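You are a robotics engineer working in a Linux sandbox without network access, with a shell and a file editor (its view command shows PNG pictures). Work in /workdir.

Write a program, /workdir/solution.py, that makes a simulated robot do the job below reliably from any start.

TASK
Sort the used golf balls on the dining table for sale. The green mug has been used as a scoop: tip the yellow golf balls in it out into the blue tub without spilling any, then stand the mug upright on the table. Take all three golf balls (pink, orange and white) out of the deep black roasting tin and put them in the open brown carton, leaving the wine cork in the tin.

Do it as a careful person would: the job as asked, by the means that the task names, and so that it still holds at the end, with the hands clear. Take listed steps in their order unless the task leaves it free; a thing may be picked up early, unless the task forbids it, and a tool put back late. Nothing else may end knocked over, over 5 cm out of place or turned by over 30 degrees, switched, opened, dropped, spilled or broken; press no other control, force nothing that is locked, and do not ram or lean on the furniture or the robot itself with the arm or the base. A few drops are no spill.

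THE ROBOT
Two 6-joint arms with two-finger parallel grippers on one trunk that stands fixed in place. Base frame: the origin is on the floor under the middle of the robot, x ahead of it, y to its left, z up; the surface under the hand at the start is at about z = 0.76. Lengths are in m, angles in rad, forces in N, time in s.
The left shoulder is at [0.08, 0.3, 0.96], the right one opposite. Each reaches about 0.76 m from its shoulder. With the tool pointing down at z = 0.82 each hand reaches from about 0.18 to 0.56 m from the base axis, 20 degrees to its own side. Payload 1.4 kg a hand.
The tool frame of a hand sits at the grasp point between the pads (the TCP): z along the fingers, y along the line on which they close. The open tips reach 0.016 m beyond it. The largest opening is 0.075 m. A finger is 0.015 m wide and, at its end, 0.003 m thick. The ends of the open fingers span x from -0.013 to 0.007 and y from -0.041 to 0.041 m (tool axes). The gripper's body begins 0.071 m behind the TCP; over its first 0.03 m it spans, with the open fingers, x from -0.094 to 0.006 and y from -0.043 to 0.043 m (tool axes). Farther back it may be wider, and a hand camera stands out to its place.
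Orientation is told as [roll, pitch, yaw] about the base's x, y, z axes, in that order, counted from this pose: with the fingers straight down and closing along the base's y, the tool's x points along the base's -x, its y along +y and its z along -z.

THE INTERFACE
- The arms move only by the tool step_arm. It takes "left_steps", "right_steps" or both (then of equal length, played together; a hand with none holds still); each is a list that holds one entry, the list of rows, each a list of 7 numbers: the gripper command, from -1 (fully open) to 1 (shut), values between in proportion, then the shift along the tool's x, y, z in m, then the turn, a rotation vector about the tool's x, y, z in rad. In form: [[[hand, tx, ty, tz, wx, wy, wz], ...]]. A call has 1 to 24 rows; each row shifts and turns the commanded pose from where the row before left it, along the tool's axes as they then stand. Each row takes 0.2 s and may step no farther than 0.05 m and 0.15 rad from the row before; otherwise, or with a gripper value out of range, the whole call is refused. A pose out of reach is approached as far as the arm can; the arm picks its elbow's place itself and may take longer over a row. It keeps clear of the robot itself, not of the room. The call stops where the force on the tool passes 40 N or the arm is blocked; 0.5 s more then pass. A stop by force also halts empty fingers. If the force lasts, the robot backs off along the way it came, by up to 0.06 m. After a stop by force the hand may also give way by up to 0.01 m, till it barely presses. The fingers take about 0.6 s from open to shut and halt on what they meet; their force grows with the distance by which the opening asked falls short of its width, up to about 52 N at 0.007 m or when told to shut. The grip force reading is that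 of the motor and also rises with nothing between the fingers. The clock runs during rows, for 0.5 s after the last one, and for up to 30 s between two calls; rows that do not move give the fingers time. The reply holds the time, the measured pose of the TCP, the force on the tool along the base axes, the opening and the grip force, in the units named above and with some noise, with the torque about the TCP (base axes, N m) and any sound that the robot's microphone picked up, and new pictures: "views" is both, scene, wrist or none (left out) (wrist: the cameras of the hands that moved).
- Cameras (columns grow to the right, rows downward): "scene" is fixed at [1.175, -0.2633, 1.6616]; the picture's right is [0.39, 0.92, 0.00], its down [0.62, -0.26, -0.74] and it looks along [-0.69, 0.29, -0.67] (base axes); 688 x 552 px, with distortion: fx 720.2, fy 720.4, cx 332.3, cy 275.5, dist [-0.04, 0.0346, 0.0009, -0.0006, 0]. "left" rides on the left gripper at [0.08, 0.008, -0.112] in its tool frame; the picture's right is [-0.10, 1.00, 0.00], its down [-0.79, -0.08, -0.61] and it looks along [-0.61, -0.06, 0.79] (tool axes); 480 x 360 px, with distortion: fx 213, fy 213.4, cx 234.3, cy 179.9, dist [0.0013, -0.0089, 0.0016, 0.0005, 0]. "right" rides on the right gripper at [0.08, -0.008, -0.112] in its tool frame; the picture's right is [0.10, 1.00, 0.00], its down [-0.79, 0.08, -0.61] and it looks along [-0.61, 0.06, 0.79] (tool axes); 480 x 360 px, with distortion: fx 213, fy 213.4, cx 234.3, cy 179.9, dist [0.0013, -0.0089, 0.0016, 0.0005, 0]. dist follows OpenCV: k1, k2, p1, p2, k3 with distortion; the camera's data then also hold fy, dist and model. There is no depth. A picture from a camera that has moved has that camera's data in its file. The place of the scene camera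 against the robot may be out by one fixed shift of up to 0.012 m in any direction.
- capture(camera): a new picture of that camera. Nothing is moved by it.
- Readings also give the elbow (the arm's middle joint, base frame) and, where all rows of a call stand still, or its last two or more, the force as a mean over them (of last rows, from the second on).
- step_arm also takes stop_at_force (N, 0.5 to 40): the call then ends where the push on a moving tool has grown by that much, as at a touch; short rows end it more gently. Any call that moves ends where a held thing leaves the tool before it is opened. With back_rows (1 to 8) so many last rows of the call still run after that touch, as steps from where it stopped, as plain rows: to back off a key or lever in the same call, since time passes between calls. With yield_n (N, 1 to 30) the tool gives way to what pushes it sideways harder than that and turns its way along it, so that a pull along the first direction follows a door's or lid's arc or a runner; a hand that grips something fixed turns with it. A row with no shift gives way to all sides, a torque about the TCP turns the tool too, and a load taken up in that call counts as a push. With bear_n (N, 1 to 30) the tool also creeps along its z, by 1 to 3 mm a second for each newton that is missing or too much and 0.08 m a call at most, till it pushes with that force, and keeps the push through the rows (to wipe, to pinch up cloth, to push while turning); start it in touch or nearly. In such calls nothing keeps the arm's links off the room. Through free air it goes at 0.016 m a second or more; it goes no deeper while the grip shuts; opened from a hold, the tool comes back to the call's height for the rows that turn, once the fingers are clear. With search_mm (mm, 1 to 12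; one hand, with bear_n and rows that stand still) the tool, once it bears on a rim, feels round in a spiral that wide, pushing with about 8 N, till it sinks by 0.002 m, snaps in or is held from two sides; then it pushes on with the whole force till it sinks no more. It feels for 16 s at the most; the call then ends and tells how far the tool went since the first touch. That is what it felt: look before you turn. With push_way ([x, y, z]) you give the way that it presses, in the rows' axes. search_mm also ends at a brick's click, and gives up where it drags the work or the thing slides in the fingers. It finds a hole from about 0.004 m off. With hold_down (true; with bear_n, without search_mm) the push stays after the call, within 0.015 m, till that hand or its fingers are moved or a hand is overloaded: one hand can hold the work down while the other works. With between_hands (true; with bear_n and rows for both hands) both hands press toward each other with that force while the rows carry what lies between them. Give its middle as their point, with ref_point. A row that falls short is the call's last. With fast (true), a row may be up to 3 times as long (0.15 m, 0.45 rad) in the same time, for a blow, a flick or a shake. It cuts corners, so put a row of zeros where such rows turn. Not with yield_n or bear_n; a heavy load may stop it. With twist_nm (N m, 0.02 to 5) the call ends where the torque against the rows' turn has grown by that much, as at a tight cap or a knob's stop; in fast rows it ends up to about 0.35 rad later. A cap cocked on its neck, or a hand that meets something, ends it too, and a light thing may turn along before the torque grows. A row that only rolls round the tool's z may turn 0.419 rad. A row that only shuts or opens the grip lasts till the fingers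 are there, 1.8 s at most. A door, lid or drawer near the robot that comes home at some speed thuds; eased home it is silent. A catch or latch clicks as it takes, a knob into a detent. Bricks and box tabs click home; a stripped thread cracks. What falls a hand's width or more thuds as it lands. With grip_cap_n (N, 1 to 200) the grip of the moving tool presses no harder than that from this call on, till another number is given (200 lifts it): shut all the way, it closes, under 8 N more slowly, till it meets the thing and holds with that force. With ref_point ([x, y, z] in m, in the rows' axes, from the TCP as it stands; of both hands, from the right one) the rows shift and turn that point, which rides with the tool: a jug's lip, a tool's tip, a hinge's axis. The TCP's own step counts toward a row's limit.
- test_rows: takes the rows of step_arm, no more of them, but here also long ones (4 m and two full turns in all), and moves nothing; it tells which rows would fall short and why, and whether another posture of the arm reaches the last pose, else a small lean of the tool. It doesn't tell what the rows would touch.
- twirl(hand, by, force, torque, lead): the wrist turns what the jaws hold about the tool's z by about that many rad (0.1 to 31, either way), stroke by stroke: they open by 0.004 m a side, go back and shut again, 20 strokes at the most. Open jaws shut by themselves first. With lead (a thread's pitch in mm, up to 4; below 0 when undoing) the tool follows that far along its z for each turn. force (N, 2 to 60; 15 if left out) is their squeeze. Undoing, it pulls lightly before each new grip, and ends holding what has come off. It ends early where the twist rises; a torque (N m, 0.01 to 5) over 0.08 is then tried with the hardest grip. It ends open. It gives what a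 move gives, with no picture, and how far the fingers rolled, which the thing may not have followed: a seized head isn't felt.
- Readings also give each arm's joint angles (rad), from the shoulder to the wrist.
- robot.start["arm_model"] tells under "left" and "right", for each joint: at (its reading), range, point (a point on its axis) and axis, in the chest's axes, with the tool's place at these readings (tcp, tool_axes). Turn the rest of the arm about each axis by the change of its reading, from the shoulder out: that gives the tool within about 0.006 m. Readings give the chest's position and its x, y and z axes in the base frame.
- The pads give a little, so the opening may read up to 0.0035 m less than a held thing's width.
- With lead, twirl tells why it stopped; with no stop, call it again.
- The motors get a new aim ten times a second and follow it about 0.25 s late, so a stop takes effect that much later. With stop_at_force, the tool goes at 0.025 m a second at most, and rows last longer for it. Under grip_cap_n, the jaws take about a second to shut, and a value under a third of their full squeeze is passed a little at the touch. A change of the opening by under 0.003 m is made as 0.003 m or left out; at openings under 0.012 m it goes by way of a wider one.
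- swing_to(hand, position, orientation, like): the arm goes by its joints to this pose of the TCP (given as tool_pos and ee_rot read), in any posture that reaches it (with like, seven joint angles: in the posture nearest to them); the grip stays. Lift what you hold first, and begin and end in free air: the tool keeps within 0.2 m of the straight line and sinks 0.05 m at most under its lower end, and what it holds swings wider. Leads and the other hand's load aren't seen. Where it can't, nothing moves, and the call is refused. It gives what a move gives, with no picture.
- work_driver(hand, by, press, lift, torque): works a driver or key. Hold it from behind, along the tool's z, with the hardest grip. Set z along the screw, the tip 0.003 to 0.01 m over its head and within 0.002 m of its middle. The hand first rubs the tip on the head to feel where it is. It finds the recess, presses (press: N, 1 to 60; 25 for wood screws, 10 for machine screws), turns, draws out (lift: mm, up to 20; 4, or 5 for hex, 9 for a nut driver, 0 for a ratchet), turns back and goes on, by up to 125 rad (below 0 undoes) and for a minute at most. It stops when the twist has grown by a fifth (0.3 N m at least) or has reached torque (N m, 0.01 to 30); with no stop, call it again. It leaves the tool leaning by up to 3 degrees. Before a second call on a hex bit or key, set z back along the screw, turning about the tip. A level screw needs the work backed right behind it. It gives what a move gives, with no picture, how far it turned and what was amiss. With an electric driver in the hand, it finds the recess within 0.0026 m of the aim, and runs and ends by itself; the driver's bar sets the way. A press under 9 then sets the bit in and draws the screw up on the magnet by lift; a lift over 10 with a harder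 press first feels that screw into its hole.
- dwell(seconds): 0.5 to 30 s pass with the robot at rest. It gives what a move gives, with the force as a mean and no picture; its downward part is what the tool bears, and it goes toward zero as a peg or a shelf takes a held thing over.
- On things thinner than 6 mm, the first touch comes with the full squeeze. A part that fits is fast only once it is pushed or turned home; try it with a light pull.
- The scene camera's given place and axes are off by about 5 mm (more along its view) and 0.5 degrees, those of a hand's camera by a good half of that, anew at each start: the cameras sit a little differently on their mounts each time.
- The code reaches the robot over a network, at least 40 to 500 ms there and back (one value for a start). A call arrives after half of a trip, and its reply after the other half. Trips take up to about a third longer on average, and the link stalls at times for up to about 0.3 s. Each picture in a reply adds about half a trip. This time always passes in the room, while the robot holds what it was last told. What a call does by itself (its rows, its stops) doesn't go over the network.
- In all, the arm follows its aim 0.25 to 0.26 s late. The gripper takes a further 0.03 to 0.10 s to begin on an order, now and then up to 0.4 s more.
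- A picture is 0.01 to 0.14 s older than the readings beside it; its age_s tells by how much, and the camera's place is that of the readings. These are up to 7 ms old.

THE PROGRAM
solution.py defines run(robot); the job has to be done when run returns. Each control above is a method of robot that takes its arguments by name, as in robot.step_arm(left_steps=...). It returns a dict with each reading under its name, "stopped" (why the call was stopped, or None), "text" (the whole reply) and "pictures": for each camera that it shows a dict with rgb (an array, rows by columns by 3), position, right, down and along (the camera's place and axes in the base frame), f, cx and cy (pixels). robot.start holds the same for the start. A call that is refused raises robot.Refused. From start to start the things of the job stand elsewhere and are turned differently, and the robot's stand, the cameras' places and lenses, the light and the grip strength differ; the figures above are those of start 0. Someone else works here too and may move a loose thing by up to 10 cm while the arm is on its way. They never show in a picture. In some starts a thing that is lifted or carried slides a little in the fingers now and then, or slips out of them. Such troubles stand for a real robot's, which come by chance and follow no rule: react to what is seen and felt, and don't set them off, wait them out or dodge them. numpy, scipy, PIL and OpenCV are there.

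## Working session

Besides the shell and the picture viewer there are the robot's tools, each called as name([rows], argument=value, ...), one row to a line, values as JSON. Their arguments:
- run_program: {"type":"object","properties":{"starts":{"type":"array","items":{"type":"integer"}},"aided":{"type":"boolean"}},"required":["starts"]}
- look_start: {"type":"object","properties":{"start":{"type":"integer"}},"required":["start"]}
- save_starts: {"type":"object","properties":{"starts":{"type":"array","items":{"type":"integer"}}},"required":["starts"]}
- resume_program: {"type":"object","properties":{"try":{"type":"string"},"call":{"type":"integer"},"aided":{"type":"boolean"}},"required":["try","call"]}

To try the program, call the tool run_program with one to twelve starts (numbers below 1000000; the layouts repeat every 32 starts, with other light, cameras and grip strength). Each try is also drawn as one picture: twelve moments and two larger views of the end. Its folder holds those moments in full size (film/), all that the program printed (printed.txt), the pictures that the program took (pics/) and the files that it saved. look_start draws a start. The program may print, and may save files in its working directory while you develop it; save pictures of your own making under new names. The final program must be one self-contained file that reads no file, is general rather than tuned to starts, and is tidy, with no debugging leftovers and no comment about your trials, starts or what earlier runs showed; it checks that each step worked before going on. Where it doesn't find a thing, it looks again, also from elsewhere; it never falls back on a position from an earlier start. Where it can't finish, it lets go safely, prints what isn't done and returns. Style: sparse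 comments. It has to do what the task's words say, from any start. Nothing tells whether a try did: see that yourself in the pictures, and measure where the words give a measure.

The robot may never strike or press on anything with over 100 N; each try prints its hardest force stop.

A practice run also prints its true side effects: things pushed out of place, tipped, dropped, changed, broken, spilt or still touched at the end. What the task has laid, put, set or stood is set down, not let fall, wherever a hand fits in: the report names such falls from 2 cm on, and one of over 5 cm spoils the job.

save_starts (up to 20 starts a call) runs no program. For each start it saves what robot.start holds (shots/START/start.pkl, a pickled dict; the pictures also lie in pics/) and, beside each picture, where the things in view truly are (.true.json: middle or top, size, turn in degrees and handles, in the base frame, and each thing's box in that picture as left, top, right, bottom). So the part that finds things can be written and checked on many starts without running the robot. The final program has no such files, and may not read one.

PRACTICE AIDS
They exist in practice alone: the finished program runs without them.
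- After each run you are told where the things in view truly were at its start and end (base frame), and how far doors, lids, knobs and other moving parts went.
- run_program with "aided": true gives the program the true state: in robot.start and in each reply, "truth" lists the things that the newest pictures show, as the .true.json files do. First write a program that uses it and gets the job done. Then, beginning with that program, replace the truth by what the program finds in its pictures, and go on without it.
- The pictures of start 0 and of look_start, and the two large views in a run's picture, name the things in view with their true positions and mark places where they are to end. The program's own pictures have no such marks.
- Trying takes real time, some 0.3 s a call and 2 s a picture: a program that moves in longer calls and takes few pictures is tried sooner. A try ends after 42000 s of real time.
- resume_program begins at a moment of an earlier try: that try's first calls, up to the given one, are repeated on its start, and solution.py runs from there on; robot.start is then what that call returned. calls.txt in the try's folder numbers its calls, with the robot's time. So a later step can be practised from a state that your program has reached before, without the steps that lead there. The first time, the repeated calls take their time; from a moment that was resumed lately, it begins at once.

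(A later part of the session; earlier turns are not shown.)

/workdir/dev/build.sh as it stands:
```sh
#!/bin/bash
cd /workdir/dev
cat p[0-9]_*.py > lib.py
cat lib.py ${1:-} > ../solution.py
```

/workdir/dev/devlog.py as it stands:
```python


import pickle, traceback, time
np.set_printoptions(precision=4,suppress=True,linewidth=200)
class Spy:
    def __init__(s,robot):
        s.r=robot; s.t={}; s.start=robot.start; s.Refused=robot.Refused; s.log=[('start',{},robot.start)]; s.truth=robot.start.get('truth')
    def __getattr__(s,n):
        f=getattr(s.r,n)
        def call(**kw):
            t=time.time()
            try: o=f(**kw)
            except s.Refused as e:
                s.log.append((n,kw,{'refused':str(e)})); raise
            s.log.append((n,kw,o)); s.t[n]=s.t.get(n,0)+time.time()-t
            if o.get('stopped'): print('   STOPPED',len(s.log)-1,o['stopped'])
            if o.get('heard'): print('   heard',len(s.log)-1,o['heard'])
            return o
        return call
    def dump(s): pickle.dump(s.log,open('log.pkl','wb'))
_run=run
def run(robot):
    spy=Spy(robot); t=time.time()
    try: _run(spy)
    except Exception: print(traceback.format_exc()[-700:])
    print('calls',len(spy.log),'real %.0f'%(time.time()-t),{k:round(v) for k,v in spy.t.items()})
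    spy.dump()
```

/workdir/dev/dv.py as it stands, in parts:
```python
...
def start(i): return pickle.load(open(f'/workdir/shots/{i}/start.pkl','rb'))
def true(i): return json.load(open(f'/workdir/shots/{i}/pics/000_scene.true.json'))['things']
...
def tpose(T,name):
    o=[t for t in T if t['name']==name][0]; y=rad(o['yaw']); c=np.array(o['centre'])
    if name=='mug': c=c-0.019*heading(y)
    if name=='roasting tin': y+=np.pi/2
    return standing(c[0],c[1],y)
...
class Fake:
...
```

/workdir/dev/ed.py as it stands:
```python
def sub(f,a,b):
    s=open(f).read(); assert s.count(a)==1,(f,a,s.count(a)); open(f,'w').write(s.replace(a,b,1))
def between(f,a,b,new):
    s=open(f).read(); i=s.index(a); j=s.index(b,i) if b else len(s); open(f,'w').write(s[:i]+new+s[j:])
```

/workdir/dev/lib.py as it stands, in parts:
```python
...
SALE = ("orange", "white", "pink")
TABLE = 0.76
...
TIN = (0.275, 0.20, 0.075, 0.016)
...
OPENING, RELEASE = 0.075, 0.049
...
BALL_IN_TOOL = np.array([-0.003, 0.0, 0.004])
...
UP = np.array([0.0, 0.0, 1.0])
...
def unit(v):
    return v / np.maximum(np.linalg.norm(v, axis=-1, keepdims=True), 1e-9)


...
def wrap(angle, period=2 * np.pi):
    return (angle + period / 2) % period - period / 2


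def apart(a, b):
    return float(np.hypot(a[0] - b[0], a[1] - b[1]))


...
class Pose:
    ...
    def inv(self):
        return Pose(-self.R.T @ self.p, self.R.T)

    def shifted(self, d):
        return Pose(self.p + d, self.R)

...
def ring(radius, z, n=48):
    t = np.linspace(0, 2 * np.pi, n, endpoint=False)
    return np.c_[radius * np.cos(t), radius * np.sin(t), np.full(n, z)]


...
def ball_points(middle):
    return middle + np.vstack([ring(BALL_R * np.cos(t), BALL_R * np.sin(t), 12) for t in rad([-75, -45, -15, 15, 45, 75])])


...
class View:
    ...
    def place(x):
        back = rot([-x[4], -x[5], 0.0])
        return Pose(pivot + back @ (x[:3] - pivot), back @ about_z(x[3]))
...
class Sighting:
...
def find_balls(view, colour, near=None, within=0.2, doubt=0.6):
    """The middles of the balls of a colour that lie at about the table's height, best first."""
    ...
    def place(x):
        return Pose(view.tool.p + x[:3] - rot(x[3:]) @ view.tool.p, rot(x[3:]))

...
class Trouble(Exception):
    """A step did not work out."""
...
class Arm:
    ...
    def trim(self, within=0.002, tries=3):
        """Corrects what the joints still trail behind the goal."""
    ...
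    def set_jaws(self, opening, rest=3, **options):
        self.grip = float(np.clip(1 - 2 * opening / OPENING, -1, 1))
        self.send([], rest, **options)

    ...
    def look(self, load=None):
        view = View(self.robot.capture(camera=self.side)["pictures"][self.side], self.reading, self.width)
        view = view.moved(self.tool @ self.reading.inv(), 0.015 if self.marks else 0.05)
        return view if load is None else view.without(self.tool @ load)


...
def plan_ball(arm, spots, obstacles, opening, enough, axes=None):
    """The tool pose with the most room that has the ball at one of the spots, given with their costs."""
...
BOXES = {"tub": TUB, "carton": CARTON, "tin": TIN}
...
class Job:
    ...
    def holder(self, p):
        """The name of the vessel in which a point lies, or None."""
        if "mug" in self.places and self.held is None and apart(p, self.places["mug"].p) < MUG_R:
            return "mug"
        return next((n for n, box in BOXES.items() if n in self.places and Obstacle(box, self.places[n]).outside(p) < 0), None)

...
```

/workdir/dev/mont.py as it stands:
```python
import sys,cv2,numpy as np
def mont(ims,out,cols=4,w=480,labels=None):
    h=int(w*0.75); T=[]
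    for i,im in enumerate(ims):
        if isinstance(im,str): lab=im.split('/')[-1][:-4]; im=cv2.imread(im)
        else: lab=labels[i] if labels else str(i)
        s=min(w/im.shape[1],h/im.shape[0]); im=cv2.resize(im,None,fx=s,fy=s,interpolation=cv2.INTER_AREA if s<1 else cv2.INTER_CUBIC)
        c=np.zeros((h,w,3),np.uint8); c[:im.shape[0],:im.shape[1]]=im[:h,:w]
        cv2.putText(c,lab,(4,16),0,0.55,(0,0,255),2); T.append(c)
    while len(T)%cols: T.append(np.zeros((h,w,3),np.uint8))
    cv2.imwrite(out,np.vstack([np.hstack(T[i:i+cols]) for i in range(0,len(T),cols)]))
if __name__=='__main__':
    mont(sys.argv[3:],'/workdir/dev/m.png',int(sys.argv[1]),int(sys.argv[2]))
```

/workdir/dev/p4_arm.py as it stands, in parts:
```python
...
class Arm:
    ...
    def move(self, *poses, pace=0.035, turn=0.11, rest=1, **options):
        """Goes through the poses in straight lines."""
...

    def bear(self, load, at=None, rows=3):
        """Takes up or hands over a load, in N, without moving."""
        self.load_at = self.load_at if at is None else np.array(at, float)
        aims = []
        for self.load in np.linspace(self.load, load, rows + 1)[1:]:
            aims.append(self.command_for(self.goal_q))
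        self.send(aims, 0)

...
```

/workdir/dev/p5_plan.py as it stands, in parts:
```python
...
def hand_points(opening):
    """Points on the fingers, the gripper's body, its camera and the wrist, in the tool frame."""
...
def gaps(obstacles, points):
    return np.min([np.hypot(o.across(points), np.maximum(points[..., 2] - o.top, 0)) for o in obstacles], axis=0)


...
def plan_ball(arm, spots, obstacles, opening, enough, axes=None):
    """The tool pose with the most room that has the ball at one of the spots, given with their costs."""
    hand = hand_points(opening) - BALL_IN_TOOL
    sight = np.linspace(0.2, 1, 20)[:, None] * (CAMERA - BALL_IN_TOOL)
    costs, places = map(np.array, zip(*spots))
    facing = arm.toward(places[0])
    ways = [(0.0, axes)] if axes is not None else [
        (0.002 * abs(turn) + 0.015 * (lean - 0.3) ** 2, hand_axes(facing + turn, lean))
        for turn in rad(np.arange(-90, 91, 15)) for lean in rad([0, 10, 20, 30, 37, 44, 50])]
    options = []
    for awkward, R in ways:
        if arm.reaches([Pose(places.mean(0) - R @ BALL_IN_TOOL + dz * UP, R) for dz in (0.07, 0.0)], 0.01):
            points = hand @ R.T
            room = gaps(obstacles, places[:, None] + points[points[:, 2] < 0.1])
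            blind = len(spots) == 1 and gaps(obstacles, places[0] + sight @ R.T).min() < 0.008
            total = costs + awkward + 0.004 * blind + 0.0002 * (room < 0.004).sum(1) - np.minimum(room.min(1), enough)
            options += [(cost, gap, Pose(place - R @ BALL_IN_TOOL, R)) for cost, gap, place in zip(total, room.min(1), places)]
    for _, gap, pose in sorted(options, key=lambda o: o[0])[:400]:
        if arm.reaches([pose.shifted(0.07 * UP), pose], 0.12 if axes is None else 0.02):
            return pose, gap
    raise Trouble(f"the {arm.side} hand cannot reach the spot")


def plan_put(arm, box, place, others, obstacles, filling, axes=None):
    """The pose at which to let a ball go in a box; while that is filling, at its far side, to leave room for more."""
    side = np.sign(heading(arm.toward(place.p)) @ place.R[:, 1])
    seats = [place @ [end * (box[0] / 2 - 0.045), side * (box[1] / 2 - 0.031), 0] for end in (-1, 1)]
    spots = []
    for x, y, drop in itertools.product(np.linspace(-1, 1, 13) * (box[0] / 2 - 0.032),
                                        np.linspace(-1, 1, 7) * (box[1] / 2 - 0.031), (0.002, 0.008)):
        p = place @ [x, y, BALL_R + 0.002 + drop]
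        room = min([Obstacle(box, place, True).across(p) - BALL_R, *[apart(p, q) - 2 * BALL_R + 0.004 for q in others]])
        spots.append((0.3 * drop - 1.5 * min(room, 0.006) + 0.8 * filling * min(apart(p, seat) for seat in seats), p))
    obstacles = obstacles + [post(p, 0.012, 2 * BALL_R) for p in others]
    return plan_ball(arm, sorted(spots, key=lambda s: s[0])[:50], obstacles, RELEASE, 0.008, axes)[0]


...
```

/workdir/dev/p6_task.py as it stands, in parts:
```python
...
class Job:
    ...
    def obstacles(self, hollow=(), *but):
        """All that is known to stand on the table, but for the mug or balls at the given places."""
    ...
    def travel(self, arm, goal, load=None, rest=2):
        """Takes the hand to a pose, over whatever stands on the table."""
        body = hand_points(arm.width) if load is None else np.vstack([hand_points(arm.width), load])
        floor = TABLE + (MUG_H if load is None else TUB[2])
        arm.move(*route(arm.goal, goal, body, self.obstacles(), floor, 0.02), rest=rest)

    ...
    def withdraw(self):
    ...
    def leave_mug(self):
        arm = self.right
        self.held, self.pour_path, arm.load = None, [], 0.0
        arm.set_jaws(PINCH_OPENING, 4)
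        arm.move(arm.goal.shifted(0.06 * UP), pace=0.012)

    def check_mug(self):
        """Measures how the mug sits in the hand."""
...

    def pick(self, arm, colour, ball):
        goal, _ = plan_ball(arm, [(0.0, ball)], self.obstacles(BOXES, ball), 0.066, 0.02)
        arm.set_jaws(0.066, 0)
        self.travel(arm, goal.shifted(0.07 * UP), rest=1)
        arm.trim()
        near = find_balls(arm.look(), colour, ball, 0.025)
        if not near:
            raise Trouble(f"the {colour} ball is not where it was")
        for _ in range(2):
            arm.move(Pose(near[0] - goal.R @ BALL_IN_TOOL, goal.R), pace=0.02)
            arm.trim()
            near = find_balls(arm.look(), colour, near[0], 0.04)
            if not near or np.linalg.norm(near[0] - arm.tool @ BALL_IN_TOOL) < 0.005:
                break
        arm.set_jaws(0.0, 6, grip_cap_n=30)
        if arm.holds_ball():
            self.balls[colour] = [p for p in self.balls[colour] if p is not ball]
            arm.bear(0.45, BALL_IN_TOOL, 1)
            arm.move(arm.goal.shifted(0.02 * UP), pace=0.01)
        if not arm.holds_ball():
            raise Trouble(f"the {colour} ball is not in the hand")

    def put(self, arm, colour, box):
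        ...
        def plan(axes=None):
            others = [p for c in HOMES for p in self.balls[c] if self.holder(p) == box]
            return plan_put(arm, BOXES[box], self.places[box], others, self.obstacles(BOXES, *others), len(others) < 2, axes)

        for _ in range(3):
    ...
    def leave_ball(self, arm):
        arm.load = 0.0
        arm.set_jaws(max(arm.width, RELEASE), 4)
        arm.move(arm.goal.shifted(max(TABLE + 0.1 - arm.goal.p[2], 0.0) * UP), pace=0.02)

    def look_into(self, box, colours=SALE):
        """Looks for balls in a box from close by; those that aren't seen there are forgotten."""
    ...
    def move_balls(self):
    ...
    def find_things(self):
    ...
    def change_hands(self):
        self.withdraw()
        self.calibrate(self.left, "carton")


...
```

```bash
cd /workdir/dev; cat ed.py; cat > e1.py <<'EOF'
from ed import *
sub('p4_arm.py','''    def bear(self, load, at=None, rows=3):''','''    def lift(self, height, pace):
        """Rises straight up, without the trim, which may have come from pressing on something."""
        self.bias = np.zeros(6)
        self.move(self.goal.shifted(height * UP), pace=pace)

    def bear(self, load, at=None, rows=3):''')
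sub('p6_task.py','arm.move(arm.goal.shifted(0.06 * UP), pace=0.012)\n\n    def check_mug','arm.lift(0.06, 0.012)\n\n    def check_mug')
sub('p6_task.py','            arm.move(arm.goal.shifted(0.02 * UP), pace=0.01)\n','            arm.lift(0.02, 0.01)\n')
sub('p6_task.py','arm.move(arm.goal.shifted(max(TABLE + 0.1 - arm.goal.p[2], 0.0) * UP), pace=0.02)','arm.lift(max(TABLE + 0.1 - arm.goal.p[2], 0.0), 0.02)')
sub('p6_task.py','self.obstacles(), floor, 0.02), rest=rest)','self.obstacles(), floor, 0.028), rest=rest)')
EOF
python3 e1.py; cat dv.py; cat t58.py t59.py; ls
```

```text
def sub(f,a,b):
    s=open(f).read(); assert s.count(a)==1,(f,a,s.count(a)); open(f,'w').write(s.replace(a,b,1))
def between(f,a,b,new):
    s=open(f).read(); i=s.index(a); j=s.index(b,i) if b else len(s); open(f,'w').write(s[:i]+new+s[j:])
import sys; sys.path.insert(0,'/workdir/dev')
import pickle, json
import lib
from lib import *
from mont import mont
np.set_printoptions(precision=4,suppress=True,linewidth=170)
def start(i): return pickle.load(open(f'/workdir/shots/{i}/start.pkl','rb'))
def true(i): return json.load(open(f'/workdir/shots/{i}/pics/000_scene.true.json'))['things']
def toolpose(o,k): return Pose(o[k+'_tool_pos'],Rotation.from_euler('xyz',o[k+'_ee_rot']).as_matrix()@FINGERS_DOWN)
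def mkview(o,k): return View(o['pictures'][k]) if k=='scene' else View(o['pictures'][k],toolpose(o,k),o[k+'_grip_width'])
def tpose(T,name):
    o=[t for t in T if t['name']==name][0]; y=rad(o['yaw']); c=np.array(o['centre'])
    if name=='mug': c=c-0.019*heading(y)
    if name=='roasting tin': y+=np.pi/2
    return standing(c[0],c[1],y)
def show(v,pts,s=3,pad=25,crop=True,hid=True):
    im=v.rgb[:,:,::-1].astype('uint8').copy()
    if hid: im[(v.hidden>0)&(cv2.erode(v.hidden,np.ones((3,3)))==0)]=(0,255,255)
    uv=v.project(pts); im=cv2.resize(im,None,fx=s,fy=s,interpolation=cv2.INTER_CUBIC)
    for u in np.clip(uv,-999,9999): cv2.circle(im,(int(round((u[0]+.5)*s-.5)),int(round((u[1]+.5)*s-.5))),1,(255,0,255),-1)
    if crop:
        a=(np.clip(uv.min(0)-pad,0,[v.w-30,v.h-30])*s).astype(int); b=(np.clip(uv.max(0)+pad,30,[v.w,v.h])*s).astype(int); im=im[a[1]:b[1],a[0]:b[0]]
    return im
class Fake:
    def __init__(s,st): s.start=st
def aims(log,side):
    A=Arm(Fake(log[0][2]),side); aim=A.aim; out=[]
    for i,(n,kw,o) in enumerate(log):
        if n=='step_arm' and side+'_steps' in kw:
            for r in kw[side+'_steps'][0]: aim=aim@Pose(r[1:4],rot(r[4:7]))
            A.read(o)
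            if o['stopped']: aim=A.tool
            out.append((i,aim,A.tool,A.q.copy(),A.width,o))
    return A,out
# collect close carton fits and locate cases from runs made with lib_old
import sys, lib_old; sys.modules['lib']=lib_old
from rp import *
from multiprocessing import Pool
import io,contextlib
def pk(v): return dict(v.__dict__,layers={},rgb=v.rgb.astype('uint8'),tool=(v.tool.p,v.tool.R))
def one(d):
    cv2.setNumThreads(1)
    log=load(d); r=Replay(log); C=[];L=[]; f=lib.fit_again; lo=lib.locate
    def h(view,name,pose):
        if name=='carton' and view.tool is not None: C.append((d,r.i,pk(view),(pose.p,pose.R),r.truth))
        if d.endswith('1025') and r.i>60: raise Done
        return f(view,name,pose)
    def g(view,things):
        L.append((d,r.i,pk(view),[(m,p.p,p.R) for m,p in things],r.truth)); return lo(view,things)
    lib.fit_again=h; lib.locate=g
    try:
        with contextlib.redirect_stdout(io.StringIO()): lib.run(r)
    except Done: pass
    lib.fit_again=f; lib.locate=lo
    return C,L
with Pool(2) as p: R=p.map(one,sys.argv[1:])
pickle.dump(sum([c for c,l in R],[]),open('cases/cartons.pkl','wb')); pickle.dump(sum([l for c,l in R],[]),open('cases/locates.pkl','wb'))
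from rp import *
ims=[];labs=[]
for d,i,vd,p,T in pickle.load(open('cases/cartons.pkl','rb')):
    if not any(f'{d[9:]}:{i}'.startswith(a) for a in sys.argv[1:]): continue
    v=unpk(vd); s=fit_again(v,'carton',Pose(*p))
    ims.append(show(v,np.vstack([e(v,s.apparent)[0] for e,_ in MODELS['carton']]),3,20)); labs.append(f'{d[9:]} {i} {s.met:.2f}')
mont(ims[:9],'m.png',3,620,labs)
build.sh
cases
colors.py
devlog.py
dv.py
e1.py
e2.py
e3.py
ed.py
exp1.py
grab.py
kin.py
last.sh
lib.py
lib_old.py
m.png
mont.py
old_handle
p1_geometry.py
p2_vision.py
p3_find.py
p4_arm.py
p5_plan.py
p6_task.py
pnp.py
pour_search.py
rp.py
sheet.py
sheet0.png
sheet1.png
sheet2.png
sheet3.png
t1.py
t10.py
t11.py
t12.py
t13.py
t14.py
t15.py
t16.py
t17.py
t18.py
t19.py
t2.py
t20.py
t21.py
t22.py
t23.py
t24.py
t25.py
t26.py
t27.py
t28.py
t29.py
t3.py
t30.py
t31.py
t32.py
t33.py
t34.py
t35.py
t36.py
t37.py
t38.py
t39.py
t4.py
t40.py
t41.py
t42.py
t43.py
t44.py
t45.py
t46.py
t47.py
t48.py
t49.py
t5.py
t50.py
t51.py
t52.out
t52.py
t53.py
t54.py
t55.py
t56.py
t57.py
t58.py
t59.py
t6.py
t7.py
t8.py
t9.py
tl.py
tm.py
util.py
x.py
x_finger.py
x_grips.py
x_margin.py
x_rim.py
x_tmp.py
```

```bash
cd /workdir/dev; ./build.sh devlog.py; ls ../shots | tr '\n' ' '; cat > t60.py <<'EOF'
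from dv import *
from multiprocessing import Pool
def one(i):
    cv2.setNumThreads(1)
    st=start(i); T=true(i); job=Job(Fake(st))
    N={'mug':'mug','tub':'clean-ball tub','carton':'sale carton','tin':'roasting tin'}
    for k,n in N.items():
        try: job.places[k]=tpose(T,n)
        except Exception: pass
    tin=job.places['tin']; out=f'{i} tin {tin.p[:2].round(2)} {np.degrees(wrap(tin.yaw,np.pi)):.0f}:'
    def rooms(p):
        s=''
        for arm in (job.left,job.right):
            for op in (0.066,0.052):
                try: s+='%2.0f,'%(1e3*plan_ball(arm,[(0.0,p)],job.obstacles(BOXES,p),op,0.02)[1])
                except Trouble: s+=' -,'
        return s
    for sx,sy in [(1,1),(-1,1),(-1,-1),(1,-1),(1,0),(0,1),(-1,0),(0,-1)]:
        out+=' | '+rooms(tin@[sx*(TIN[0]/2-0.025),sy*(TIN[1]/2-0.025),0.024])
    out+='\n      start:'
    for t in T:
        if 'cork' in t['name']: job.cork=np.array(t['centre'])
        for c in SALE:
            if c in t['name'] and 'golf' in t['name']: job.balls[c]=[np.array(t['centre'])]
    for c in SALE:
        for p in job.balls[c]: out+=' | '+rooms(p)
    return out
with Pool(2) as p:
    for s in p.imap(one,map(int,sys.argv[1:])): print(s)
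EOF
timeout 560 python3 t60.py 0 1 2 3 4 5 6 7 8 9 10 11
```

```text
0 1 10 100 10004 1001 11 110109 113 12 1200 122210 13 13301 134311 14 146412 15 150 158513 16 17 170614 18 182715 19 194816 2 20 20005 2002 201 206917 21 219018 22 23 231119 24 243220 25 25402 255321 26 260 267422 27 279523 28 29 291624 3 30 30006 3003 303725 31 315826 327927 333 340028 352129 364230 37503 376331 388432 4 40 400002 400037 400072 404 412634 424735 436836 448937 461038 473139 477 485240 49604 5 5003 5038 5073 5108 5143 5178 5213 5248 550 6 61705 623 696 7 70001 70036 70071 70106 70141 73806 75 769 8 842 85907 9 900007 900042 915 98008 0 tin [0.49 0.22] 0: |  5, 0, -, -, |  6, 0, 3, 0, |  6, 0, 0, 0, |  0, 0, -, -, |  3, 3, -, -, |  7,11, -, -, | 12,12, 7, 0, |  1, 4, 0, 0,
      start:
1 tin [0.56 0.11] -6: |  6, 0, -, -, |  7, 0, 4, 0, |  6, 0, 6, 0, |  1, 0, 0, 0, |  5, 5, -, -, |  4, 0, -, -, |  7, 9, 4, 0, |  4, 0, 1, 0,
      start:
2 tin [0.55 0.2 ] 1: |  4, 0, -, -, |  7, 0, 0, 0, |  6, 0, 0, 0, |  3, 0, -, -, |  3, 4, -, -, |  5, 9, -, -, | 11,11, 4, 0, |  5, 4, 1, 0,
      start:
3 tin [0.55 0.22] -2: |  5, 0, -, -, |  8, 0, -, -, |  6, 0, 0, 0, |  1, 0, -, -, |  3, 3, -, -, |  8,11, -, -, |  6, 8, 7, 0, |  8, 6, 0, 0,
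      start:
4 tin [0.48 0.21] 3: |  6, 0, -, -, |  7, 0, 4, 0, |  8, 0, 5, 0, |  5, 0, -, -, |  5, 5, -, -, |  6, 8, -, -, |  6, 7, 6, 0, |  6, 4, 1, 0,
      start:
5 tin [0.51 0.2 ] -2: |  5, 0, -, -, |  6, 0, 3, 0, |  7, 0, 0, 0, |  0, 0, -, -, |  0, 3, -, -, |  7,11, -, -, | 10,10, 7, 0, |  6, 4, 0, 0,
      start:
6 tin [0.52 0.12] -6: |  7, 0, -, -, |  7, 0, 5, 0, |  6, 0, 7, 0, |  0, 0, 3, 0, |  5, 5, -, -, |  5, 6, 0, 0, |  6, 8, 6, 0, |  3, 3, 0, 0,
      start:
7 tin [0.5  0.24] -1: |  5, 0, -, -, |  7, 0, -, -, |  7, 0, 0, 0, |  0, 0, -, -, |  3, 4, -, -, |  7, 9, -, -, |  6, 6, 5, 0, |  3, 6, 2, 0,
      start:
8 tin [0.52 0.25] 2: |  5, 0, -, -, |  8, 0, -, -, |  7, 0, 0, 0, |  0, 0, -, -, |  2, 3, -, -, |  8,11, -, -, |  8, 9, 7, 0, |  7, 5, 0, 0,
      start:
9 tin [0.55 0.18] -6: |  5, 0, -, -, |  8, 0, -, -, |  7, 0, 0, 0, |  2, 0, -, -, |  3, 3, -, -, |  8,11, -, -, |  6, 7, 6, 0, |  8, 6, 0, 0,
      start:
10 tin [0.55 0.22] -1: |  5, 0, -, -, |  8, 0, -, -, |  7, 0, 0, 0, |  0, 0, -, -, |  2, 3, -, -, |  8,12, -, -, |  5, 8, 6, 0, |  7, 6, 0, 0,
      start:
11 tin [0.51 0.24] 5: |  5, 0, -, -, |  6, 0, -, -, |  6, 0, 0, 0, |  5, 0, -, -, |  3, 4, -, -, |  6,10, -, -, | 11,11, 5, 0, |  6, 3, 0, 0,
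      start:
```

```bash
cd /workdir/dev; cat > e1.py <<'EOF'
from ed import *
sub('p5_plan.py','''    hand = hand_points(opening) - BALL_IN_TOOL
''','''    closing = np.linspace(-0.5, 0.5, 24)[:, None] * [0, opening, 0]
    hand = np.vstack([hand_points(opening), closing]) - BALL_IN_TOOL
''')
between('p6_task.py','    def pick(self','        for _ in range(2):\n            arm.move(Pose(near[0]','''    def hover(self, arm, goal, opening, colour, ball):
        """Brings the hand over a ball, and returns the ball's place as it is seen from there."""
        arm.set_jaws(opening, 0)
        self.travel(arm, goal.shifted(0.07 * UP), rest=1)
        arm.trim()
        near = find_balls(arm.look(), colour, ball, 0.025)
        if not near:
            raise Trouble(f"the {colour} ball is not where it was")
        return near[0]

    def roll_clear(self, arm, colour, ball):
        """Rolls a ball with the shut fingertips to where there is room to grip it."""
        obstacles = self.obstacles(BOXES, ball)
        way = max(ring(1.0, 0.0, 24), key=lambda way: gaps(obstacles, ball + 0.02 * way))
        goal, room = plan_ball(arm, [(0.0, ball - 0.006 * way + 0.027 * UP)], obstacles, 0.0, 0.012)
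        if room < 0.002:
            raise Trouble(f"the fingers have no room at the {colour} ball")
        goal = goal.shifted(self.hover(arm, goal, 0.0, colour, ball) - ball)
        arm.move(goal, goal.shifted(0.05 * way), goal.shifted(0.06 * way + 0.02 * UP), pace=0.01, rest=0)
        arm.lift(0.04, 0.02)

    def pick(self, arm, colour, ball):
        for opening, least in [(0.066, 0.006), (0.055, 0.003)]:
            goal, room = plan_ball(arm, [(0.0, ball)], self.obstacles(BOXES, ball), opening, 0.02)
            if room > least:
                break
        else:
            self.roll_clear(arm, colour, ball)
            raise Trouble(f"the {colour} ball had to be rolled clear")
        near = [self.hover(arm, goal, opening, colour, ball)]
''')
sub('p6_task.py','''            return plan_put(arm, BOXES[box], self.places[box], others, self.obstacles(BOXES, *others), len(others) < 2, axes)
''','''            filling = box == "carton" and len(others) < 2
            return plan_put(arm, BOXES[box], self.places[box], others, self.obstacles(BOXES, *others), filling, axes)
''')
EOF
python3 e1.py; ./build.sh devlog.py; python3 - <<'EOF'
from dv import *
print([ (t['name'],t.get('colour')) for t in true(0)]); print(true(0)[3])
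EOF
```

```text
[('mug', None), ('clean-ball tub', None), ('muddy golf ball', None), ('golf ball', None), ('dining table', None), ('muddy golf ball', None), ('sale carton', None), ('muddy golf ball', None), ('muddy golf ball', None), ('roasting tin', None), ('wine cork', None), ('monoxide detector test button', None), ('monoxide detector', None), ('battery tester', None), ('food pouch', None), ('monoxide detector battery flap', None)]
{'name': 'golf ball', 'centre': [0.537, -0.248, 0.822], 'size': [0.043, 0.043, 0.043], 'yaw': 21.0, 'tilt': 96, 'foot_top_z': [0.79, 0.854], 'box': [146, 418, 178, 441]}
```

```bash
cd /workdir/dev; cat > e1.py <<'EOF'
from ed import *
sub('p5_plan.py','''        spots.append((0.3 * drop - 1.5 * min(room, 0.006) + 0.8 * filling * min(apart(p, seat) for seat in seats), p))
''','''        astray = 0.8 * min(apart(p, seat) for seat in seats) if filling else 0.01 * apart(p, place.p)
        spots.append((0.3 * drop - 1.5 * min(room, 0.006) + astray, p))
''')
EOF
python3 e1.py; ./build.sh devlog.py; cat > t60.py <<'EOF'
from dv import *
from multiprocessing import Pool
def one(i):
    cv2.setNumThreads(1)
    st=start(i); T=true(i); job=Job(Fake(st))
    N={'mug':'mug','tub':'clean-ball tub','carton':'sale carton','tin':'roasting tin'}
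    for k,n in N.items():
        try: job.places[k]=tpose(T,n)
        except Exception: pass
    tin=job.places['tin']; out=f'{i}:'
    def rooms(p):
        s=''
        for op in (0.066,0.055):
            try: s+='%2.0f,'%(1e3*plan_ball(job.left,[(0.0,p)],job.obstacles(BOXES,p),op,0.02)[1])
            except Trouble: s+=' -,'
        return s
    if i<12:
      for sx,sy in [(1,1),(-1,1),(-1,-1),(1,-1),(1,0),(0,1),(-1,0),(0,-1)]:
        ball=tin@[sx*(TIN[0]/2-0.025),sy*(TIN[1]/2-0.025),0.024]; obstacles=job.obstacles(BOXES)
        way = max(ring(1.0, 0.0, 24), key=lambda way: gaps(obstacles, ball + 0.02 * way))
        try: r='%.0f'%(1e3*plan_ball(job.left, [(0.0, ball - 0.006 * way + 0.027 * UP)], obstacles, 0.0, 0.012)[1])
        except Trouble: r='-'
        out+='|'+rooms(ball)+'r'+r
    B=[np.array(t['centre']) for t in T if 'golf' in t['name'] and job.holder(np.array(t['centre']))=='tin']
    for t in T:
        if 'cork' in t['name']: job.cork=np.array(t['centre'])
    for c,p in zip(SALE,B): job.balls[c]=[p]
    out+=' start'
    for p in B: out+='|'+rooms(p)
    return out
with Pool(2) as p:
    for s in p.imap(one,map(int,sys.argv[1:])): print(s)
EOF
timeout 560 python3 t60.py $(seq 0 31)
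```

```text
0:| 0, 0,r0| 0, 0,r2| 0, 0,r0| 0, 0,r0| 3, 3,r2|11,11,r2|12,12,r6| 0, 4,r2 start|22,19,|18,19,|21,18,
1:| 0, 0,r2| 0, 0,r2| 0, 0,r0| 0, 0,r1| 5, 5,r0| 0, 0,r2| 8, 9,r5| 0, 0,r2 start|22,19,|18,19,|17,17,
2:| 0, 0,r0| 0, 0,r2| 0, 0,r0| 0, 0,r2| 3, 4,r0| 8, 9,r2|11,11,r6| 0, 3,r2 start|23,20,|18,19,|22,19,
3:| 0, 0,r0| 0, 0,r2| 0, 0,r2| 0, 0,r0| 3, 3,r0|11,11,r2| 7, 7,r5| 0, 6,r2 start|20,21,|16,19,|19,16,
4:| 0, 0,r0| 0, 0,r2| 0, 0,r0| 0, 0,r0| 5, 5,r2| 0, 7,r2| 7, 7,r5| 0, 4,r2 start|21,18,|19,16,|24,20,
5:| 0, 0,r0| 0, 0,r2| 0, 0,r2| 0, 0,r0| 0, 3,r0|11,11,r2|10,10,r6| 0, 4,r1 start|22,19,|18,19,|20,17,
6:| 0, 0,r0| 0, 0,r2| 0, 0,r0| 0, 0,r2| 5, 5,r0| 0, 6,r2| 7, 8,r5| 0, 0,r2 start|21,18,|18,19,|24,20,
7:| 0, 0,r0| 0, 0,r2| 0, 0,r2| 0, 0,r0| 3, 4,r0| 9, 9,r2| 5, 6,r4| 6, 6,r2 start|19,22,|11,19,|20,17,
8:| 0, 0,r0| 0, 0,r2| 0, 0,r2| 0, 0,r0| 2, 3,r0|11,11,r2| 8, 9,r5| 0, 5,r2 start|20,21,|14,19,|19,16,
9:| 0, 0,r0| 0, 0,r2| 0, 0,r2| 0, 0,r0| 3, 3,r0|11,11,r1| 6, 7,r5| 0, 6,r2 start|19,21,|17,19,|18,16,
10:| 0, 0,r0| 0, 0,r2| 0, 0,r2| 0, 0,r2| 2, 3,r0|12,12,r2| 8, 8,r5| 0, 6,r2 start|20,17,|14,19,|19,16,
11:| 0, 0,r0| 0, 0,r2| 0, 0,r2| 0, 0,r0| 3, 4,r0| 9,10,r2|11,11,r6| 0, 3,r2 start|23,20,|18,19,|22,19,
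12: start|20,21,|17,19,|18,16,
13: start|23,20,|19,16,|23,20,
14: start|21,18,|18,16,|24,20,
15: start|22,19,|18,19,|16,16,
16: start|21,18,|17,19,|20,16,
17: start|20,17,|17,19,|20,16,
18: start|19,22,|11,19,|20,17,
19: start|21,18,|18,16,|23,20,
20: start|21,18,|17,19,|19,16,
21: start|21,18,|17,19,|20,17,
22: start|23,20,|19,19,|22,19,
23: start|21,17,|18,16,|23,20,
24: start|18,22,|16,19,|20,17,
25: start|23,20,|17,19,|21,18,
26: start|21,18,|17,19,|23,20,
27: start|23,20,|18,19,|23,20,
28: start|20,17,|14,19,|19,16,
29: start|21,18,|17,19,|20,17,
30: start|18,22,|16,15,|18,16,
31: start|19,23,|12,19,|20,17,
```

```bash
cd /workdir/dev; sed -i 's/ball - 0.006 \* way + 0.027 \* UP/ball - 0.002 * way + 0.028 * UP/' p6_task.py t60.py; sed -i 's/if room < 0.002:/if room < 0.001:/' p6_task.py; ./build.sh devlog.py; timeout 560 python3 t60.py 0 1 2 3 4 5 6 7 | cut -d's' -f1
cat > x_roll.py <<'EOF'

def _test(robot):
    job = Job(robot)
    job.find_things(); job.tipped = True; job.change_hands()
    arm = job.left
    job.look_into("tin")
    tin = job.places["tin"]
    used = []
    for colour in SALE:
        job.look_into("tin")
        ball = job.balls[colour][0]
        corners = [(sx, sy) for sx in (-1, 1) for sy in (-1, 1) if (sx, sy) not in used]
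        sx, sy = min(corners, key=lambda c: apart(tin @ [c[0] * .11, c[1] * .075, 0], ball) - (job.cork is not None and min(apart(tin @ [c[0] * .11, c[1] * .075, 0], job.cork), .08) * 5))
        used.append((sx, sy))
        try:
            job.pick(arm, colour, ball)
            spot = tin @ [sx * (TIN[0] / 2 - .046), sy * (TIN[1] / 2 - .046), .026]
            goal, room = plan_ball(arm, [(0.0, spot)], job.obstacles(BOXES), 0.05, 0.01)
            way = tin.R @ unit(np.array([sx, sy, 0.0]))
            job.travel(arm, goal.shifted(0.06 * UP - 0.03 * way), ball_points(BALL_IN_TOOL))
            arm.move(goal.shifted(-0.03 * way), pace=0.015)
            arm.load = 0.0
            arm.grip = 1 - 2 * 0.05 / OPENING
            arm.move(goal, pace=0.015)
            job.leave_ball(arm)
        except Trouble as t:
            print('setup', t)
    job.look_into("tin")
    print({c: [(tin.inv() @ p).round(3) for p in job.balls[c]] for c in SALE}, 'call', len(robot.log))
    job.move_balls(); job.withdraw()
_run = _test
EOF
cat devlog.py x_roll.py > x_tmp.py; ./build.sh x_tmp.py
```

```text
0:| 0, 0,r5| 0, 0,r5| 0, 0,r5| 0, 0,r4| 3, 3,r6|11,11,r4|12,12,r10| 0, 4,r6 
1:| 0, 0,r5| 0, 0,r5| 0, 0,r5| 0, 0,r4| 5, 5,r4| 0, 0,r5| 8, 9,r9| 0, 0,r6 
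2:| 0, 0,r5| 0, 0,r5| 0, 0,r5| 0, 0,r4| 3, 4,r4| 8, 9,r6|11,11,r10| 0, 3,r6 
3:| 0, 0,r5| 0, 0,r5| 0, 0,r5| 0, 0,r5| 3, 3,r4|11,11,r5| 7, 7,r9| 0, 6,r5 
4:| 0, 0,r5| 0, 0,r5| 0, 0,r4| 0, 0,r4| 5, 5,r7| 0, 7,r6| 7, 7,r6| 0, 4,r6 
5:| 0, 0,r5| 0, 0,r6| 0, 0,r5| 0, 0,r4| 0, 3,r4|11,11,r4|10,10,r10| 0, 4,r5 
6:| 0, 0,r5| 0, 0,r5| 0, 0,r5| 0, 0,r4| 5, 5,r4| 0, 6,r6| 7, 8,r9| 0, 0,r5 
7:| 0, 0,r4| 0, 0,r5| 0, 0,r5| 0, 0,r5| 3, 4,r5| 9, 9,r5| 5, 6,r8| 6, 6,r5 
```

run_program(starts=[1025,1050], aided=true)

```text
start 1025: the program ran to its end; ended at 201 s after 132 calls; force stops 0; side effects: none; picture: runs/026_start1025/film.png
truly, at the start (base frame, m): mug middle [0.541, -0.341, 0.807], turned 174.0 degrees; clean-ball tub middle [0.58, -0.174, 0.782], turned -96.0 degrees; golf ball middle [0.554, -0.355, 0.822], turned 15.0 degrees; dining table top [0.538, -0.089, 0.76], turned -96.0 degrees; muddy golf ball middle [0.489, 0.117, 0.785], turned -96.0 degrees; sale carton middle [0.449, -0.13, 0.782], turned -90.0 degrees; muddy golf ball middle [0.628, 0.103, 0.785], turned -96.0 degrees; muddy golf ball middle [0.558, 0.11, 0.785], turned -96.0 degrees; roasting tin middle [0.555, 0.11, 0.797], turned -96.0 degrees; monoxide detector test button middle [0.736, 0.178, 0.797], slid to -0.0 (shut 0.0, open 0.003); vacuum sealer start button middle [0.662, -0.694, 0.882], slid to -0.0 (shut 0.0, open 0.003); muddy golf ball middle [0.765, 0.346, 0.784], turned -10.0 degrees; wine cork middle [0.661, 0.034, 0.786], turned -96.0 degrees; monoxide detector middle [0.771, 0.204, 0.777], turned -96.0 degrees; vacuum sealer stop button middle [0.656, -0.754, 0.882], slid to -0.0 (shut 0.0, open 0.003); monoxide detector battery flap middle [0.798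, 0.202, 0.798], turned to -0.0 degrees (shut 0.0, open 120.0)
truly, at the end (base frame, m): mug middle [0.541, -0.341, 0.807], turned 174.0 degrees; clean-ball tub middle [0.58, -0.174, 0.782], turned -96.0 degrees; golf ball middle [0.554, -0.355, 0.822], turned 15.0 degrees; dining table top [0.538, -0.089, 0.76], turned -96.0 degrees; muddy golf ball middle [0.475, -0.175, 0.785], turned -76.0 degrees; sale carton middle [0.449, -0.13, 0.782], turned -90.0 degrees; muddy golf ball middle [0.432, -0.145, 0.785], turned -80.0 degrees; muddy golf ball middle [0.473, -0.098, 0.785], turned -72.0 degrees; roasting tin middle [0.555, 0.11, 0.797], turned -96.0 degrees
truly, parts that move: monoxide detector test button slides from 0 (shut) to 3 (open) mm: -0 at the start, -0 to -0 on the way, -0 at the end; vacuum sealer start button slides from 0 (shut) to 3 (open) mm: -0 at the start, -0 to -0 on the way, -0 at the end; vacuum sealer stop button slides from 0 (shut) to 3 (open) mm: -0 at the start, -0 to -0 on the way, -0 at the end; monoxide detector battery flap turns from 0 (shut) to 120 (open) degrees: -0 at the start, -0 to -0 on the way, -0 at the end; battery tester contact slider slides from 0 (shut) to 10 (open) mm: 0 at the start, 0 to 0 on the way, 0 at the end
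{'orange': [array([-0.098, -0.043,  0.025])], 'white': [array([-0.067,  0.029,  0.022])], 'pink': [array([0.061, 0.027, 0.025])]} call 71
calls 133 real 527 {'step_arm': 478, 'capture': 32}

start 1050: the program ran to its end; ended at 197 s after 122 calls; force stops 0; side effects: none; picture: runs/026_start1050/film.png
truly, at the start (base frame, m): mug middle [0.502, -0.352, 0.807], turned 173.0 degrees; clean-ball tub middle [0.564, -0.097, 0.782], turned 84.0 degrees; muddy golf ball middle [0.524, -0.342, 0.788], turned -84.0 degrees; golf ball middle [0.515, -0.367, 0.822], turned 14.0 degrees; dining table top [0.504, -0.1, 0.76], turned -97.0 degrees; muddy golf ball middle [0.459, 0.107, 0.785], turned -97.0 degrees; sale carton middle [0.415, -0.184, 0.782], turned 75.0 degrees; muddy golf ball middle [0.598, 0.09, 0.785], turned -97.0 degrees; muddy golf ball middle [0.528, 0.098, 0.785], turned -97.0 degrees; roasting tin middle [0.525, 0.099, 0.797], turned -97.0 degrees; vacuum sealer start button middle [0.615, -0.708, 0.882], slid to -0.0 (shut 0.0, open 0.003); monoxide detector test button middle [0.707, 0.163, 0.797], slid to -0.0 (shut 0.0, open 0.003); muddy golf ball middle [0.74, 0.331, 0.784], turned -12.0 degrees; monoxide detector middle [0.743, 0.188, 0.777], turned -97.0 degrees; vacuum sealer stop button middle [0.608, -0.767, 0.882], slid to -0.0 (shut 0.0, open 0.003); wine cork middle [0.63, 0.021, 0.786], turned -97.0 degrees
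truly, at the end (base frame, m): mug middle [0.502, -0.352, 0.807], turned 173.0 degrees; clean-ball tub middle [0.564, -0.097, 0.782], turned 84.0 degrees; muddy golf ball middle [0.524, -0.342, 0.788], turned -84.0 degrees; golf ball middle [0.515, -0.367, 0.822], turned 14.0 degrees; dining table top [0.504, -0.1, 0.76], turned -97.0 degrees; muddy golf ball middle [0.448, -0.146, 0.785], turned -75.0 degrees; sale carton middle [0.415, -0.184, 0.782], turned 75.0 degrees; muddy golf ball middle [0.406, -0.164, 0.785], turned -123.0 degrees; muddy golf ball middle [0.422, -0.221, 0.785], turned -101.0 degrees; roasting tin middle [0.525, 0.1, 0.797], turned -97.0 degrees; food pouch middle [0.686, -0.434, 0.767]
truly, parts that move: vacuum sealer start button slides from 0 (shut) to 3 (open) mm: -0 at the start, -0 to -0 on the way, -0 at the end; monoxide detector test button slides from 0 (shut) to 3 (open) mm: -0 at the start, -0 to -0 on the way, -0 at the end; vacuum sealer stop button slides from 0 (shut) to 3 (open) mm: -0 at the start, -0 to -0 on the way, -0 at the end; battery tester contact slider slides from 0 (shut) to 10 (open) mm: 0 at the start, 0 to 0 on the way, 0 at the end; monoxide detector battery flap turns from 0 (shut) to 120 (open) degrees: -0 at the start, -0 to -0 on the way, -0 at the end
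{'orange': [array([-0.082, -0.037,  0.023])], 'white': [array([-0.079,  0.035,  0.023])], 'pink': [array([0.063, 0.042, 0.023])]} call 65
calls 123 real 505 {'step_arm': 453, 'capture': 38}
```

```bash
cd /workdir/dev; cat > x_roll.py <<'EOF'

def _test(robot):
    job = Job(robot)
    job.find_things(); job.tipped = True; job.change_hands()
    arm = job.left
    job.look_into("tin")
    tin = job.places["tin"]
    used = []
    for colour in SALE:
        job.look_into("tin")
        ball = job.balls[colour][0]
        corners = [(sx, sy) for sx in (-1, 1) for sy in (-1, 1) if (sx, sy) not in used]
        sx, sy = min(corners, key=lambda c: apart(tin @ [c[0] * .11, c[1] * .075, 0], ball) - (job.cork is not None and min(apart(tin @ [c[0] * .11, c[1] * .075, 0], job.cork), .08) * 5))
        used.append((sx, sy))
        for k in range(5):
          try:
            tin = job.places["tin"]
            spot = tin @ [sx * (TIN[0] / 2 - .025), sy * (TIN[1] / 2 - .025), .026]
            d = apart(spot, ball)
            print(colour, k, round(d, 3), end='; ')
            if d < 0.008: break
            way = unit((spot - ball) * [1, 1, 0])
            end = ball + way * min(0.06, d + 0.004)
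            goal, room = plan_ball(arm, [(0.0, end + 0.028 * UP)], job.obstacles(BOXES, ball), 0.0, 0.012)
            goal = goal.shifted(ball - end - 0.01 * way)
            goal = goal.shifted(job.hover(arm, goal, 0.0, colour, ball) - ball)
            arm.move(goal, goal.shifted(end - ball + 0.01 * way), pace=0.015, rest=0)
            arm.lift(0.06, 0.02)
          except Trouble as t:
            print('setup', t)
          if colour not in job.look_into("tin"): break
          ball = job.balls[colour][0]
    print({c: [(tin.inv() @ p).round(3) for p in job.balls[c]] for c in SALE}, 'call', len(robot.log))
    job.move_balls(); job.withdraw()
_run = _test
EOF
cat devlog.py x_roll.py > x_tmp.py; ./build.sh x_tmp.py
```

```text
(no output)
```

run_program(starts=[1025,1028], aided=true)

```text
start 1025: the program ran to its end; ended at 325 s after 280 calls; force stops 0; side effects: none; picture: runs/027_start1025/film.png
truly, at the start (base frame, m): mug middle [0.541, -0.341, 0.807], turned 174.0 degrees; clean-ball tub middle [0.58, -0.174, 0.782], turned -96.0 degrees; golf ball middle [0.554, -0.355, 0.822], turned 15.0 degrees; dining table top [0.538, -0.089, 0.76], turned -96.0 degrees; muddy golf ball middle [0.489, 0.117, 0.785], turned -96.0 degrees; sale carton middle [0.449, -0.13, 0.782], turned -90.0 degrees; muddy golf ball middle [0.628, 0.103, 0.785], turned -96.0 degrees; muddy golf ball middle [0.558, 0.11, 0.785], turned -96.0 degrees; roasting tin middle [0.555, 0.11, 0.797], turned -96.0 degrees; monoxide detector test button middle [0.736, 0.178, 0.797], slid to -0.0 (shut 0.0, open 0.003); vacuum sealer start button middle [0.662, -0.694, 0.882], slid to -0.0 (shut 0.0, open 0.003); muddy golf ball middle [0.765, 0.346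, 0.784], turned -10.0 degrees; wine cork middle [0.661, 0.034, 0.786], turned -96.0 degrees; monoxide detector middle [0.771, 0.204, 0.777], turned -96.0 degrees; vacuum sealer stop button middle [0.656, -0.754, 0.882], slid to -0.0 (shut 0.0, open 0.003); monoxide detector battery flap middle [0.798, 0.202, 0.798], turned to -0.0 degrees (shut 0.0, open 120.0)
truly, at the end (base frame, m): mug middle [0.541, -0.341, 0.807], turned 174.0 degrees; clean-ball tub middle [0.58, -0.174, 0.782], turned -96.0 degrees; golf ball middle [0.554, -0.355, 0.822], turned 15.0 degrees; dining table top [0.538, -0.089, 0.76], turned -96.0 degrees; sale carton middle [0.449, -0.13, 0.782], turned -90.0 degrees; muddy golf ball middle [0.628, 0.103, 0.785], turned -96.0 degrees; muddy golf ball middle [0.558, 0.109, 0.785], turned -96.0 degrees; roasting tin middle [0.555, 0.109, 0.797], turned -95.0 degrees; monoxide detector test button middle [0.767, 0.178, 0.797], slid to -0.0 (shut 0.0, open 0.003); wine cork middle [0.661, 0.034, 0.786], turned -95.0 degrees; muddy golf ball middle [0.768, 0.346, 0.784], turned -10.0 degrees; monoxide detector middle [0.807, 0.196, 0.777], turned -107.0 degrees; battery tester middle [0.749, 0.06, 0.777], turned -96.0 degrees; monoxide detector battery flap middle [0.833, 0.188, 0.798], turned to -0.0 degrees (shut 0.0, open 120.0); to-wash tray middle [0.822, 0.316, 0.768], turned -95.0 degrees; battery tester contact slider middle [0.764, 0.023, 0.801], slid to 0.0 (shut 0.0, open 0.01)
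truly, parts that move: monoxide detector test button slides from 0 (shut) to 3 (open) mm: -0 at the start, -0 to -0 on the way, -0 at the end; vacuum sealer start button slides from 0 (shut) to 3 (open) mm: -0 at the start, -0 to -0 on the way, -0 at the end; vacuum sealer stop button slides from 0 (shut) to 3 (open) mm: -0 at the start, -0 to -0 on the way, -0 at the end; monoxide detector battery flap turns from 0 (shut) to 120 (open) degrees: -0 at the start, -0 to -0 on the way, -0 at the end; battery tester contact slider slides from 0 (shut) to 10 (open) mm: 0 at the start, 0 to 0 on the way, 0 at the end; ball washer lid turns from 0 (shut) to 110 (open) degrees: -0 at the start, -0 to -0 on the way, -0 at the end; ball washer crank turns from 0 (shut) to 360 (open) degrees: 0 at the start, 0 to 0 on the way, 0 at the end; monoxide detector spring contact slides from 0 (shut) to 4 (open) mm: -0 at the start, -0 to -0 on the way, -0 at the end
orange 0 0.083; orange 1 0.041; orange 2 0.019; orange 3 0.008; orange 4 0.005; white 0 0.133; white 1 0.132; white 2 0.132; white 3 0.131; white 4 0.131; pink 0 0.088; pink 1 0.087; setup the pink ball is not where it was
pink 2 0.086; setup the pink ball is not where it was
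pink 3 0.087; setup the pink ball is not where it was
pink 4 0.086; setup the pink ball is not where it was
{'orange': [], 'white': [array([-0.004,  0.004,  0.029])], 'pink': [array([0.066, 0.003, 0.029])]} call 174
the carton is not to be found
the white ball is not where it was
the tin is not to be found
the tin is not to be found
Traceback (most recent call last):
  File "solution.py", line 1623, in run
    try: _run(spy)
         ~~~~^^^^^
  File "solution.py", line 1660, in _test
    job.move_balls(); job.withdraw()
    ~~~~~~~~~~~~~~^^
  File "solution.py", line 1553, in move_balls
    there = self.look_into("carton")
  File "solution.py", line 1489, in look_into
    view = self.inspect(arm, box, 0.34 if box == "tin" else 0.24)
  File "solution.py", line 1230, in inspect
    raise Lost(f"the {name} is not to be found")
<run_path>.Lost: the carton is not to be found

calls 281 real 741 {'step_arm': 532, 'capture': 155}

start 1028: the program ran to its end; ended at 485 s after 223 calls; force stops 0; side effects: none; picture: runs/027_start1028/film.png
truly, at the start (base frame, m): mug middle [0.531, -0.239, 0.807], turned -177.0 degrees; clean-ball tub middle [0.556, -0.112, 0.782], turned 7.0 degrees; muddy golf ball middle [0.551, -0.225, 0.788], turned -74.0 degrees; golf ball middle [0.547, -0.251, 0.822], turned 24.0 degrees; dining table top [0.491, 0.01, 0.76], turned -87.0 degrees; muddy golf ball middle [0.41, 0.205, 0.785], turned -87.0 degrees; sale carton middle [0.42, -0.074, 0.782], turned -87.0 degrees; muddy golf ball middle [0.55, 0.213, 0.785], turned -87.0 degrees; muddy golf ball middle [0.48, 0.209, 0.785], turned -87.0 degrees; roasting tin middle [0.477, 0.209, 0.797], turned -87.0 degrees; monoxide detector test button middle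 [0.645, 0.304, 0.797], slid to -0.0 (shut 0.0, open 0.003); wine cork middle [0.593, 0.15, 0.786], turned -87.0 degrees; monoxide detector middle [0.676, 0.335, 0.777], turned -87.0 degrees; monoxide detector battery flap middle [0.703, 0.336, 0.798], turned to -0.0 degrees (shut 0.0, open 120.0); battery tester middle [0.676, 0.189, 0.777], turned -87.0 degrees; muddy golf ball middle [0.649, 0.475, 0.784], turned -2.0 degrees
truly, at the end (base frame, m): mug middle [0.531, -0.239, 0.807], turned -177.0 degrees; clean-ball tub middle [0.556, -0.112, 0.782], turned 7.0 degrees; muddy golf ball middle [0.551, -0.225, 0.788], turned -74.0 degrees; golf ball middle [0.547, -0.251, 0.822], turned 24.0 degrees; dining table top [0.491, 0.01, 0.76], turned -87.0 degrees; muddy golf ball middle [0.368, 0.275, 0.785], turned 169.0 degrees; sale carton middle [0.42, -0.074, 0.782], turned -87.0 degrees; muddy golf ball middle [0.436, -0.096, 0.785], turned -15.0 degrees; muddy golf ball middle [0.383, 0.135, 0.785], turned -81.0 degrees; roasting tin middle [0.477, 0.209, 0.797], turned -87.0 degrees; wine cork middle [0.593, 0.15, 0.786], turned -87.0 degrees; twenty pence coin middle [0.677, -0.01, 0.765], turned 137.0 degrees; ten pence coin middle [0.675, 0.02, 0.765], turned 155.0 degrees; one penny coin middle [0.674, 0.049, 0.765], turned 95.0 degrees; pound coin middle [0.672, 0.079, 0.765], turned -145.0 degrees; twenty pence coin middle [0.707, -0.008, 0.765], turned 137.0 degrees
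truly, parts that move: monoxide detector test button slides from 0 (shut) to 3 (open) mm: -0 at the start, -0 to -0 on the way, -0 at the end; monoxide detector battery flap turns from 0 (shut) to 120 (open) degrees: -0 at the start, -0 to -0 on the way, -0 at the end; vacuum sealer start button slides from 0 (shut) to 3 (open) mm: -0 at the start, -0 to -0 on the way, -0 at the end; label printer balls button slides from 0 (shut) to 3 (open) mm: -0 at the start, -0 to -0 on the way, -0 at the end; battery tester contact slider slides from 0 (shut) to 10 (open) mm: 0 at the start, 0 to 0 on the way, 0 at the end; label printer wine button slides from 0 (shut) to 3 (open) mm: -0 at the start, -0 to -0 on the way, -0 at the end
orange 0 0.083; orange 1 0.044; orange 2 0.014; white 0 0.134; white 1 0.09; white 2 0.05; pink 0 0.086; pink 1 0.053; pink 2 0.05; pink 3 0.008; {'orange': [], 'white': [], 'pink': [array([0.106, 0.078, 0.023])]} call 74
the fingers have no room at the orange ball
the fingers have no room at the orange ball
the fingers have no room at the orange ball
the fingers have no room at the orange ball
the fingers have no room at the orange ball
the white ball is not to be found
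the pink ball had to be rolled clear
Traceback (most recent call last):
  File "solution.py", line 1623, in run
    try: _run(spy)
         ~~~~^^^^^
  File "solution.py", line 1660, in _test
    job.move_balls(); job.withdraw()
    ~~~~~~~~~~~~~~^^
  File "solution.py", line 1571, in move_balls
    raise Trouble("not seen in the carton: " + ", ".join(to_do))
<run_path>.Trouble: not seen in the carton: orange, white

calls 224 real 941 {'step_arm': 786, 'capture': 132}
```

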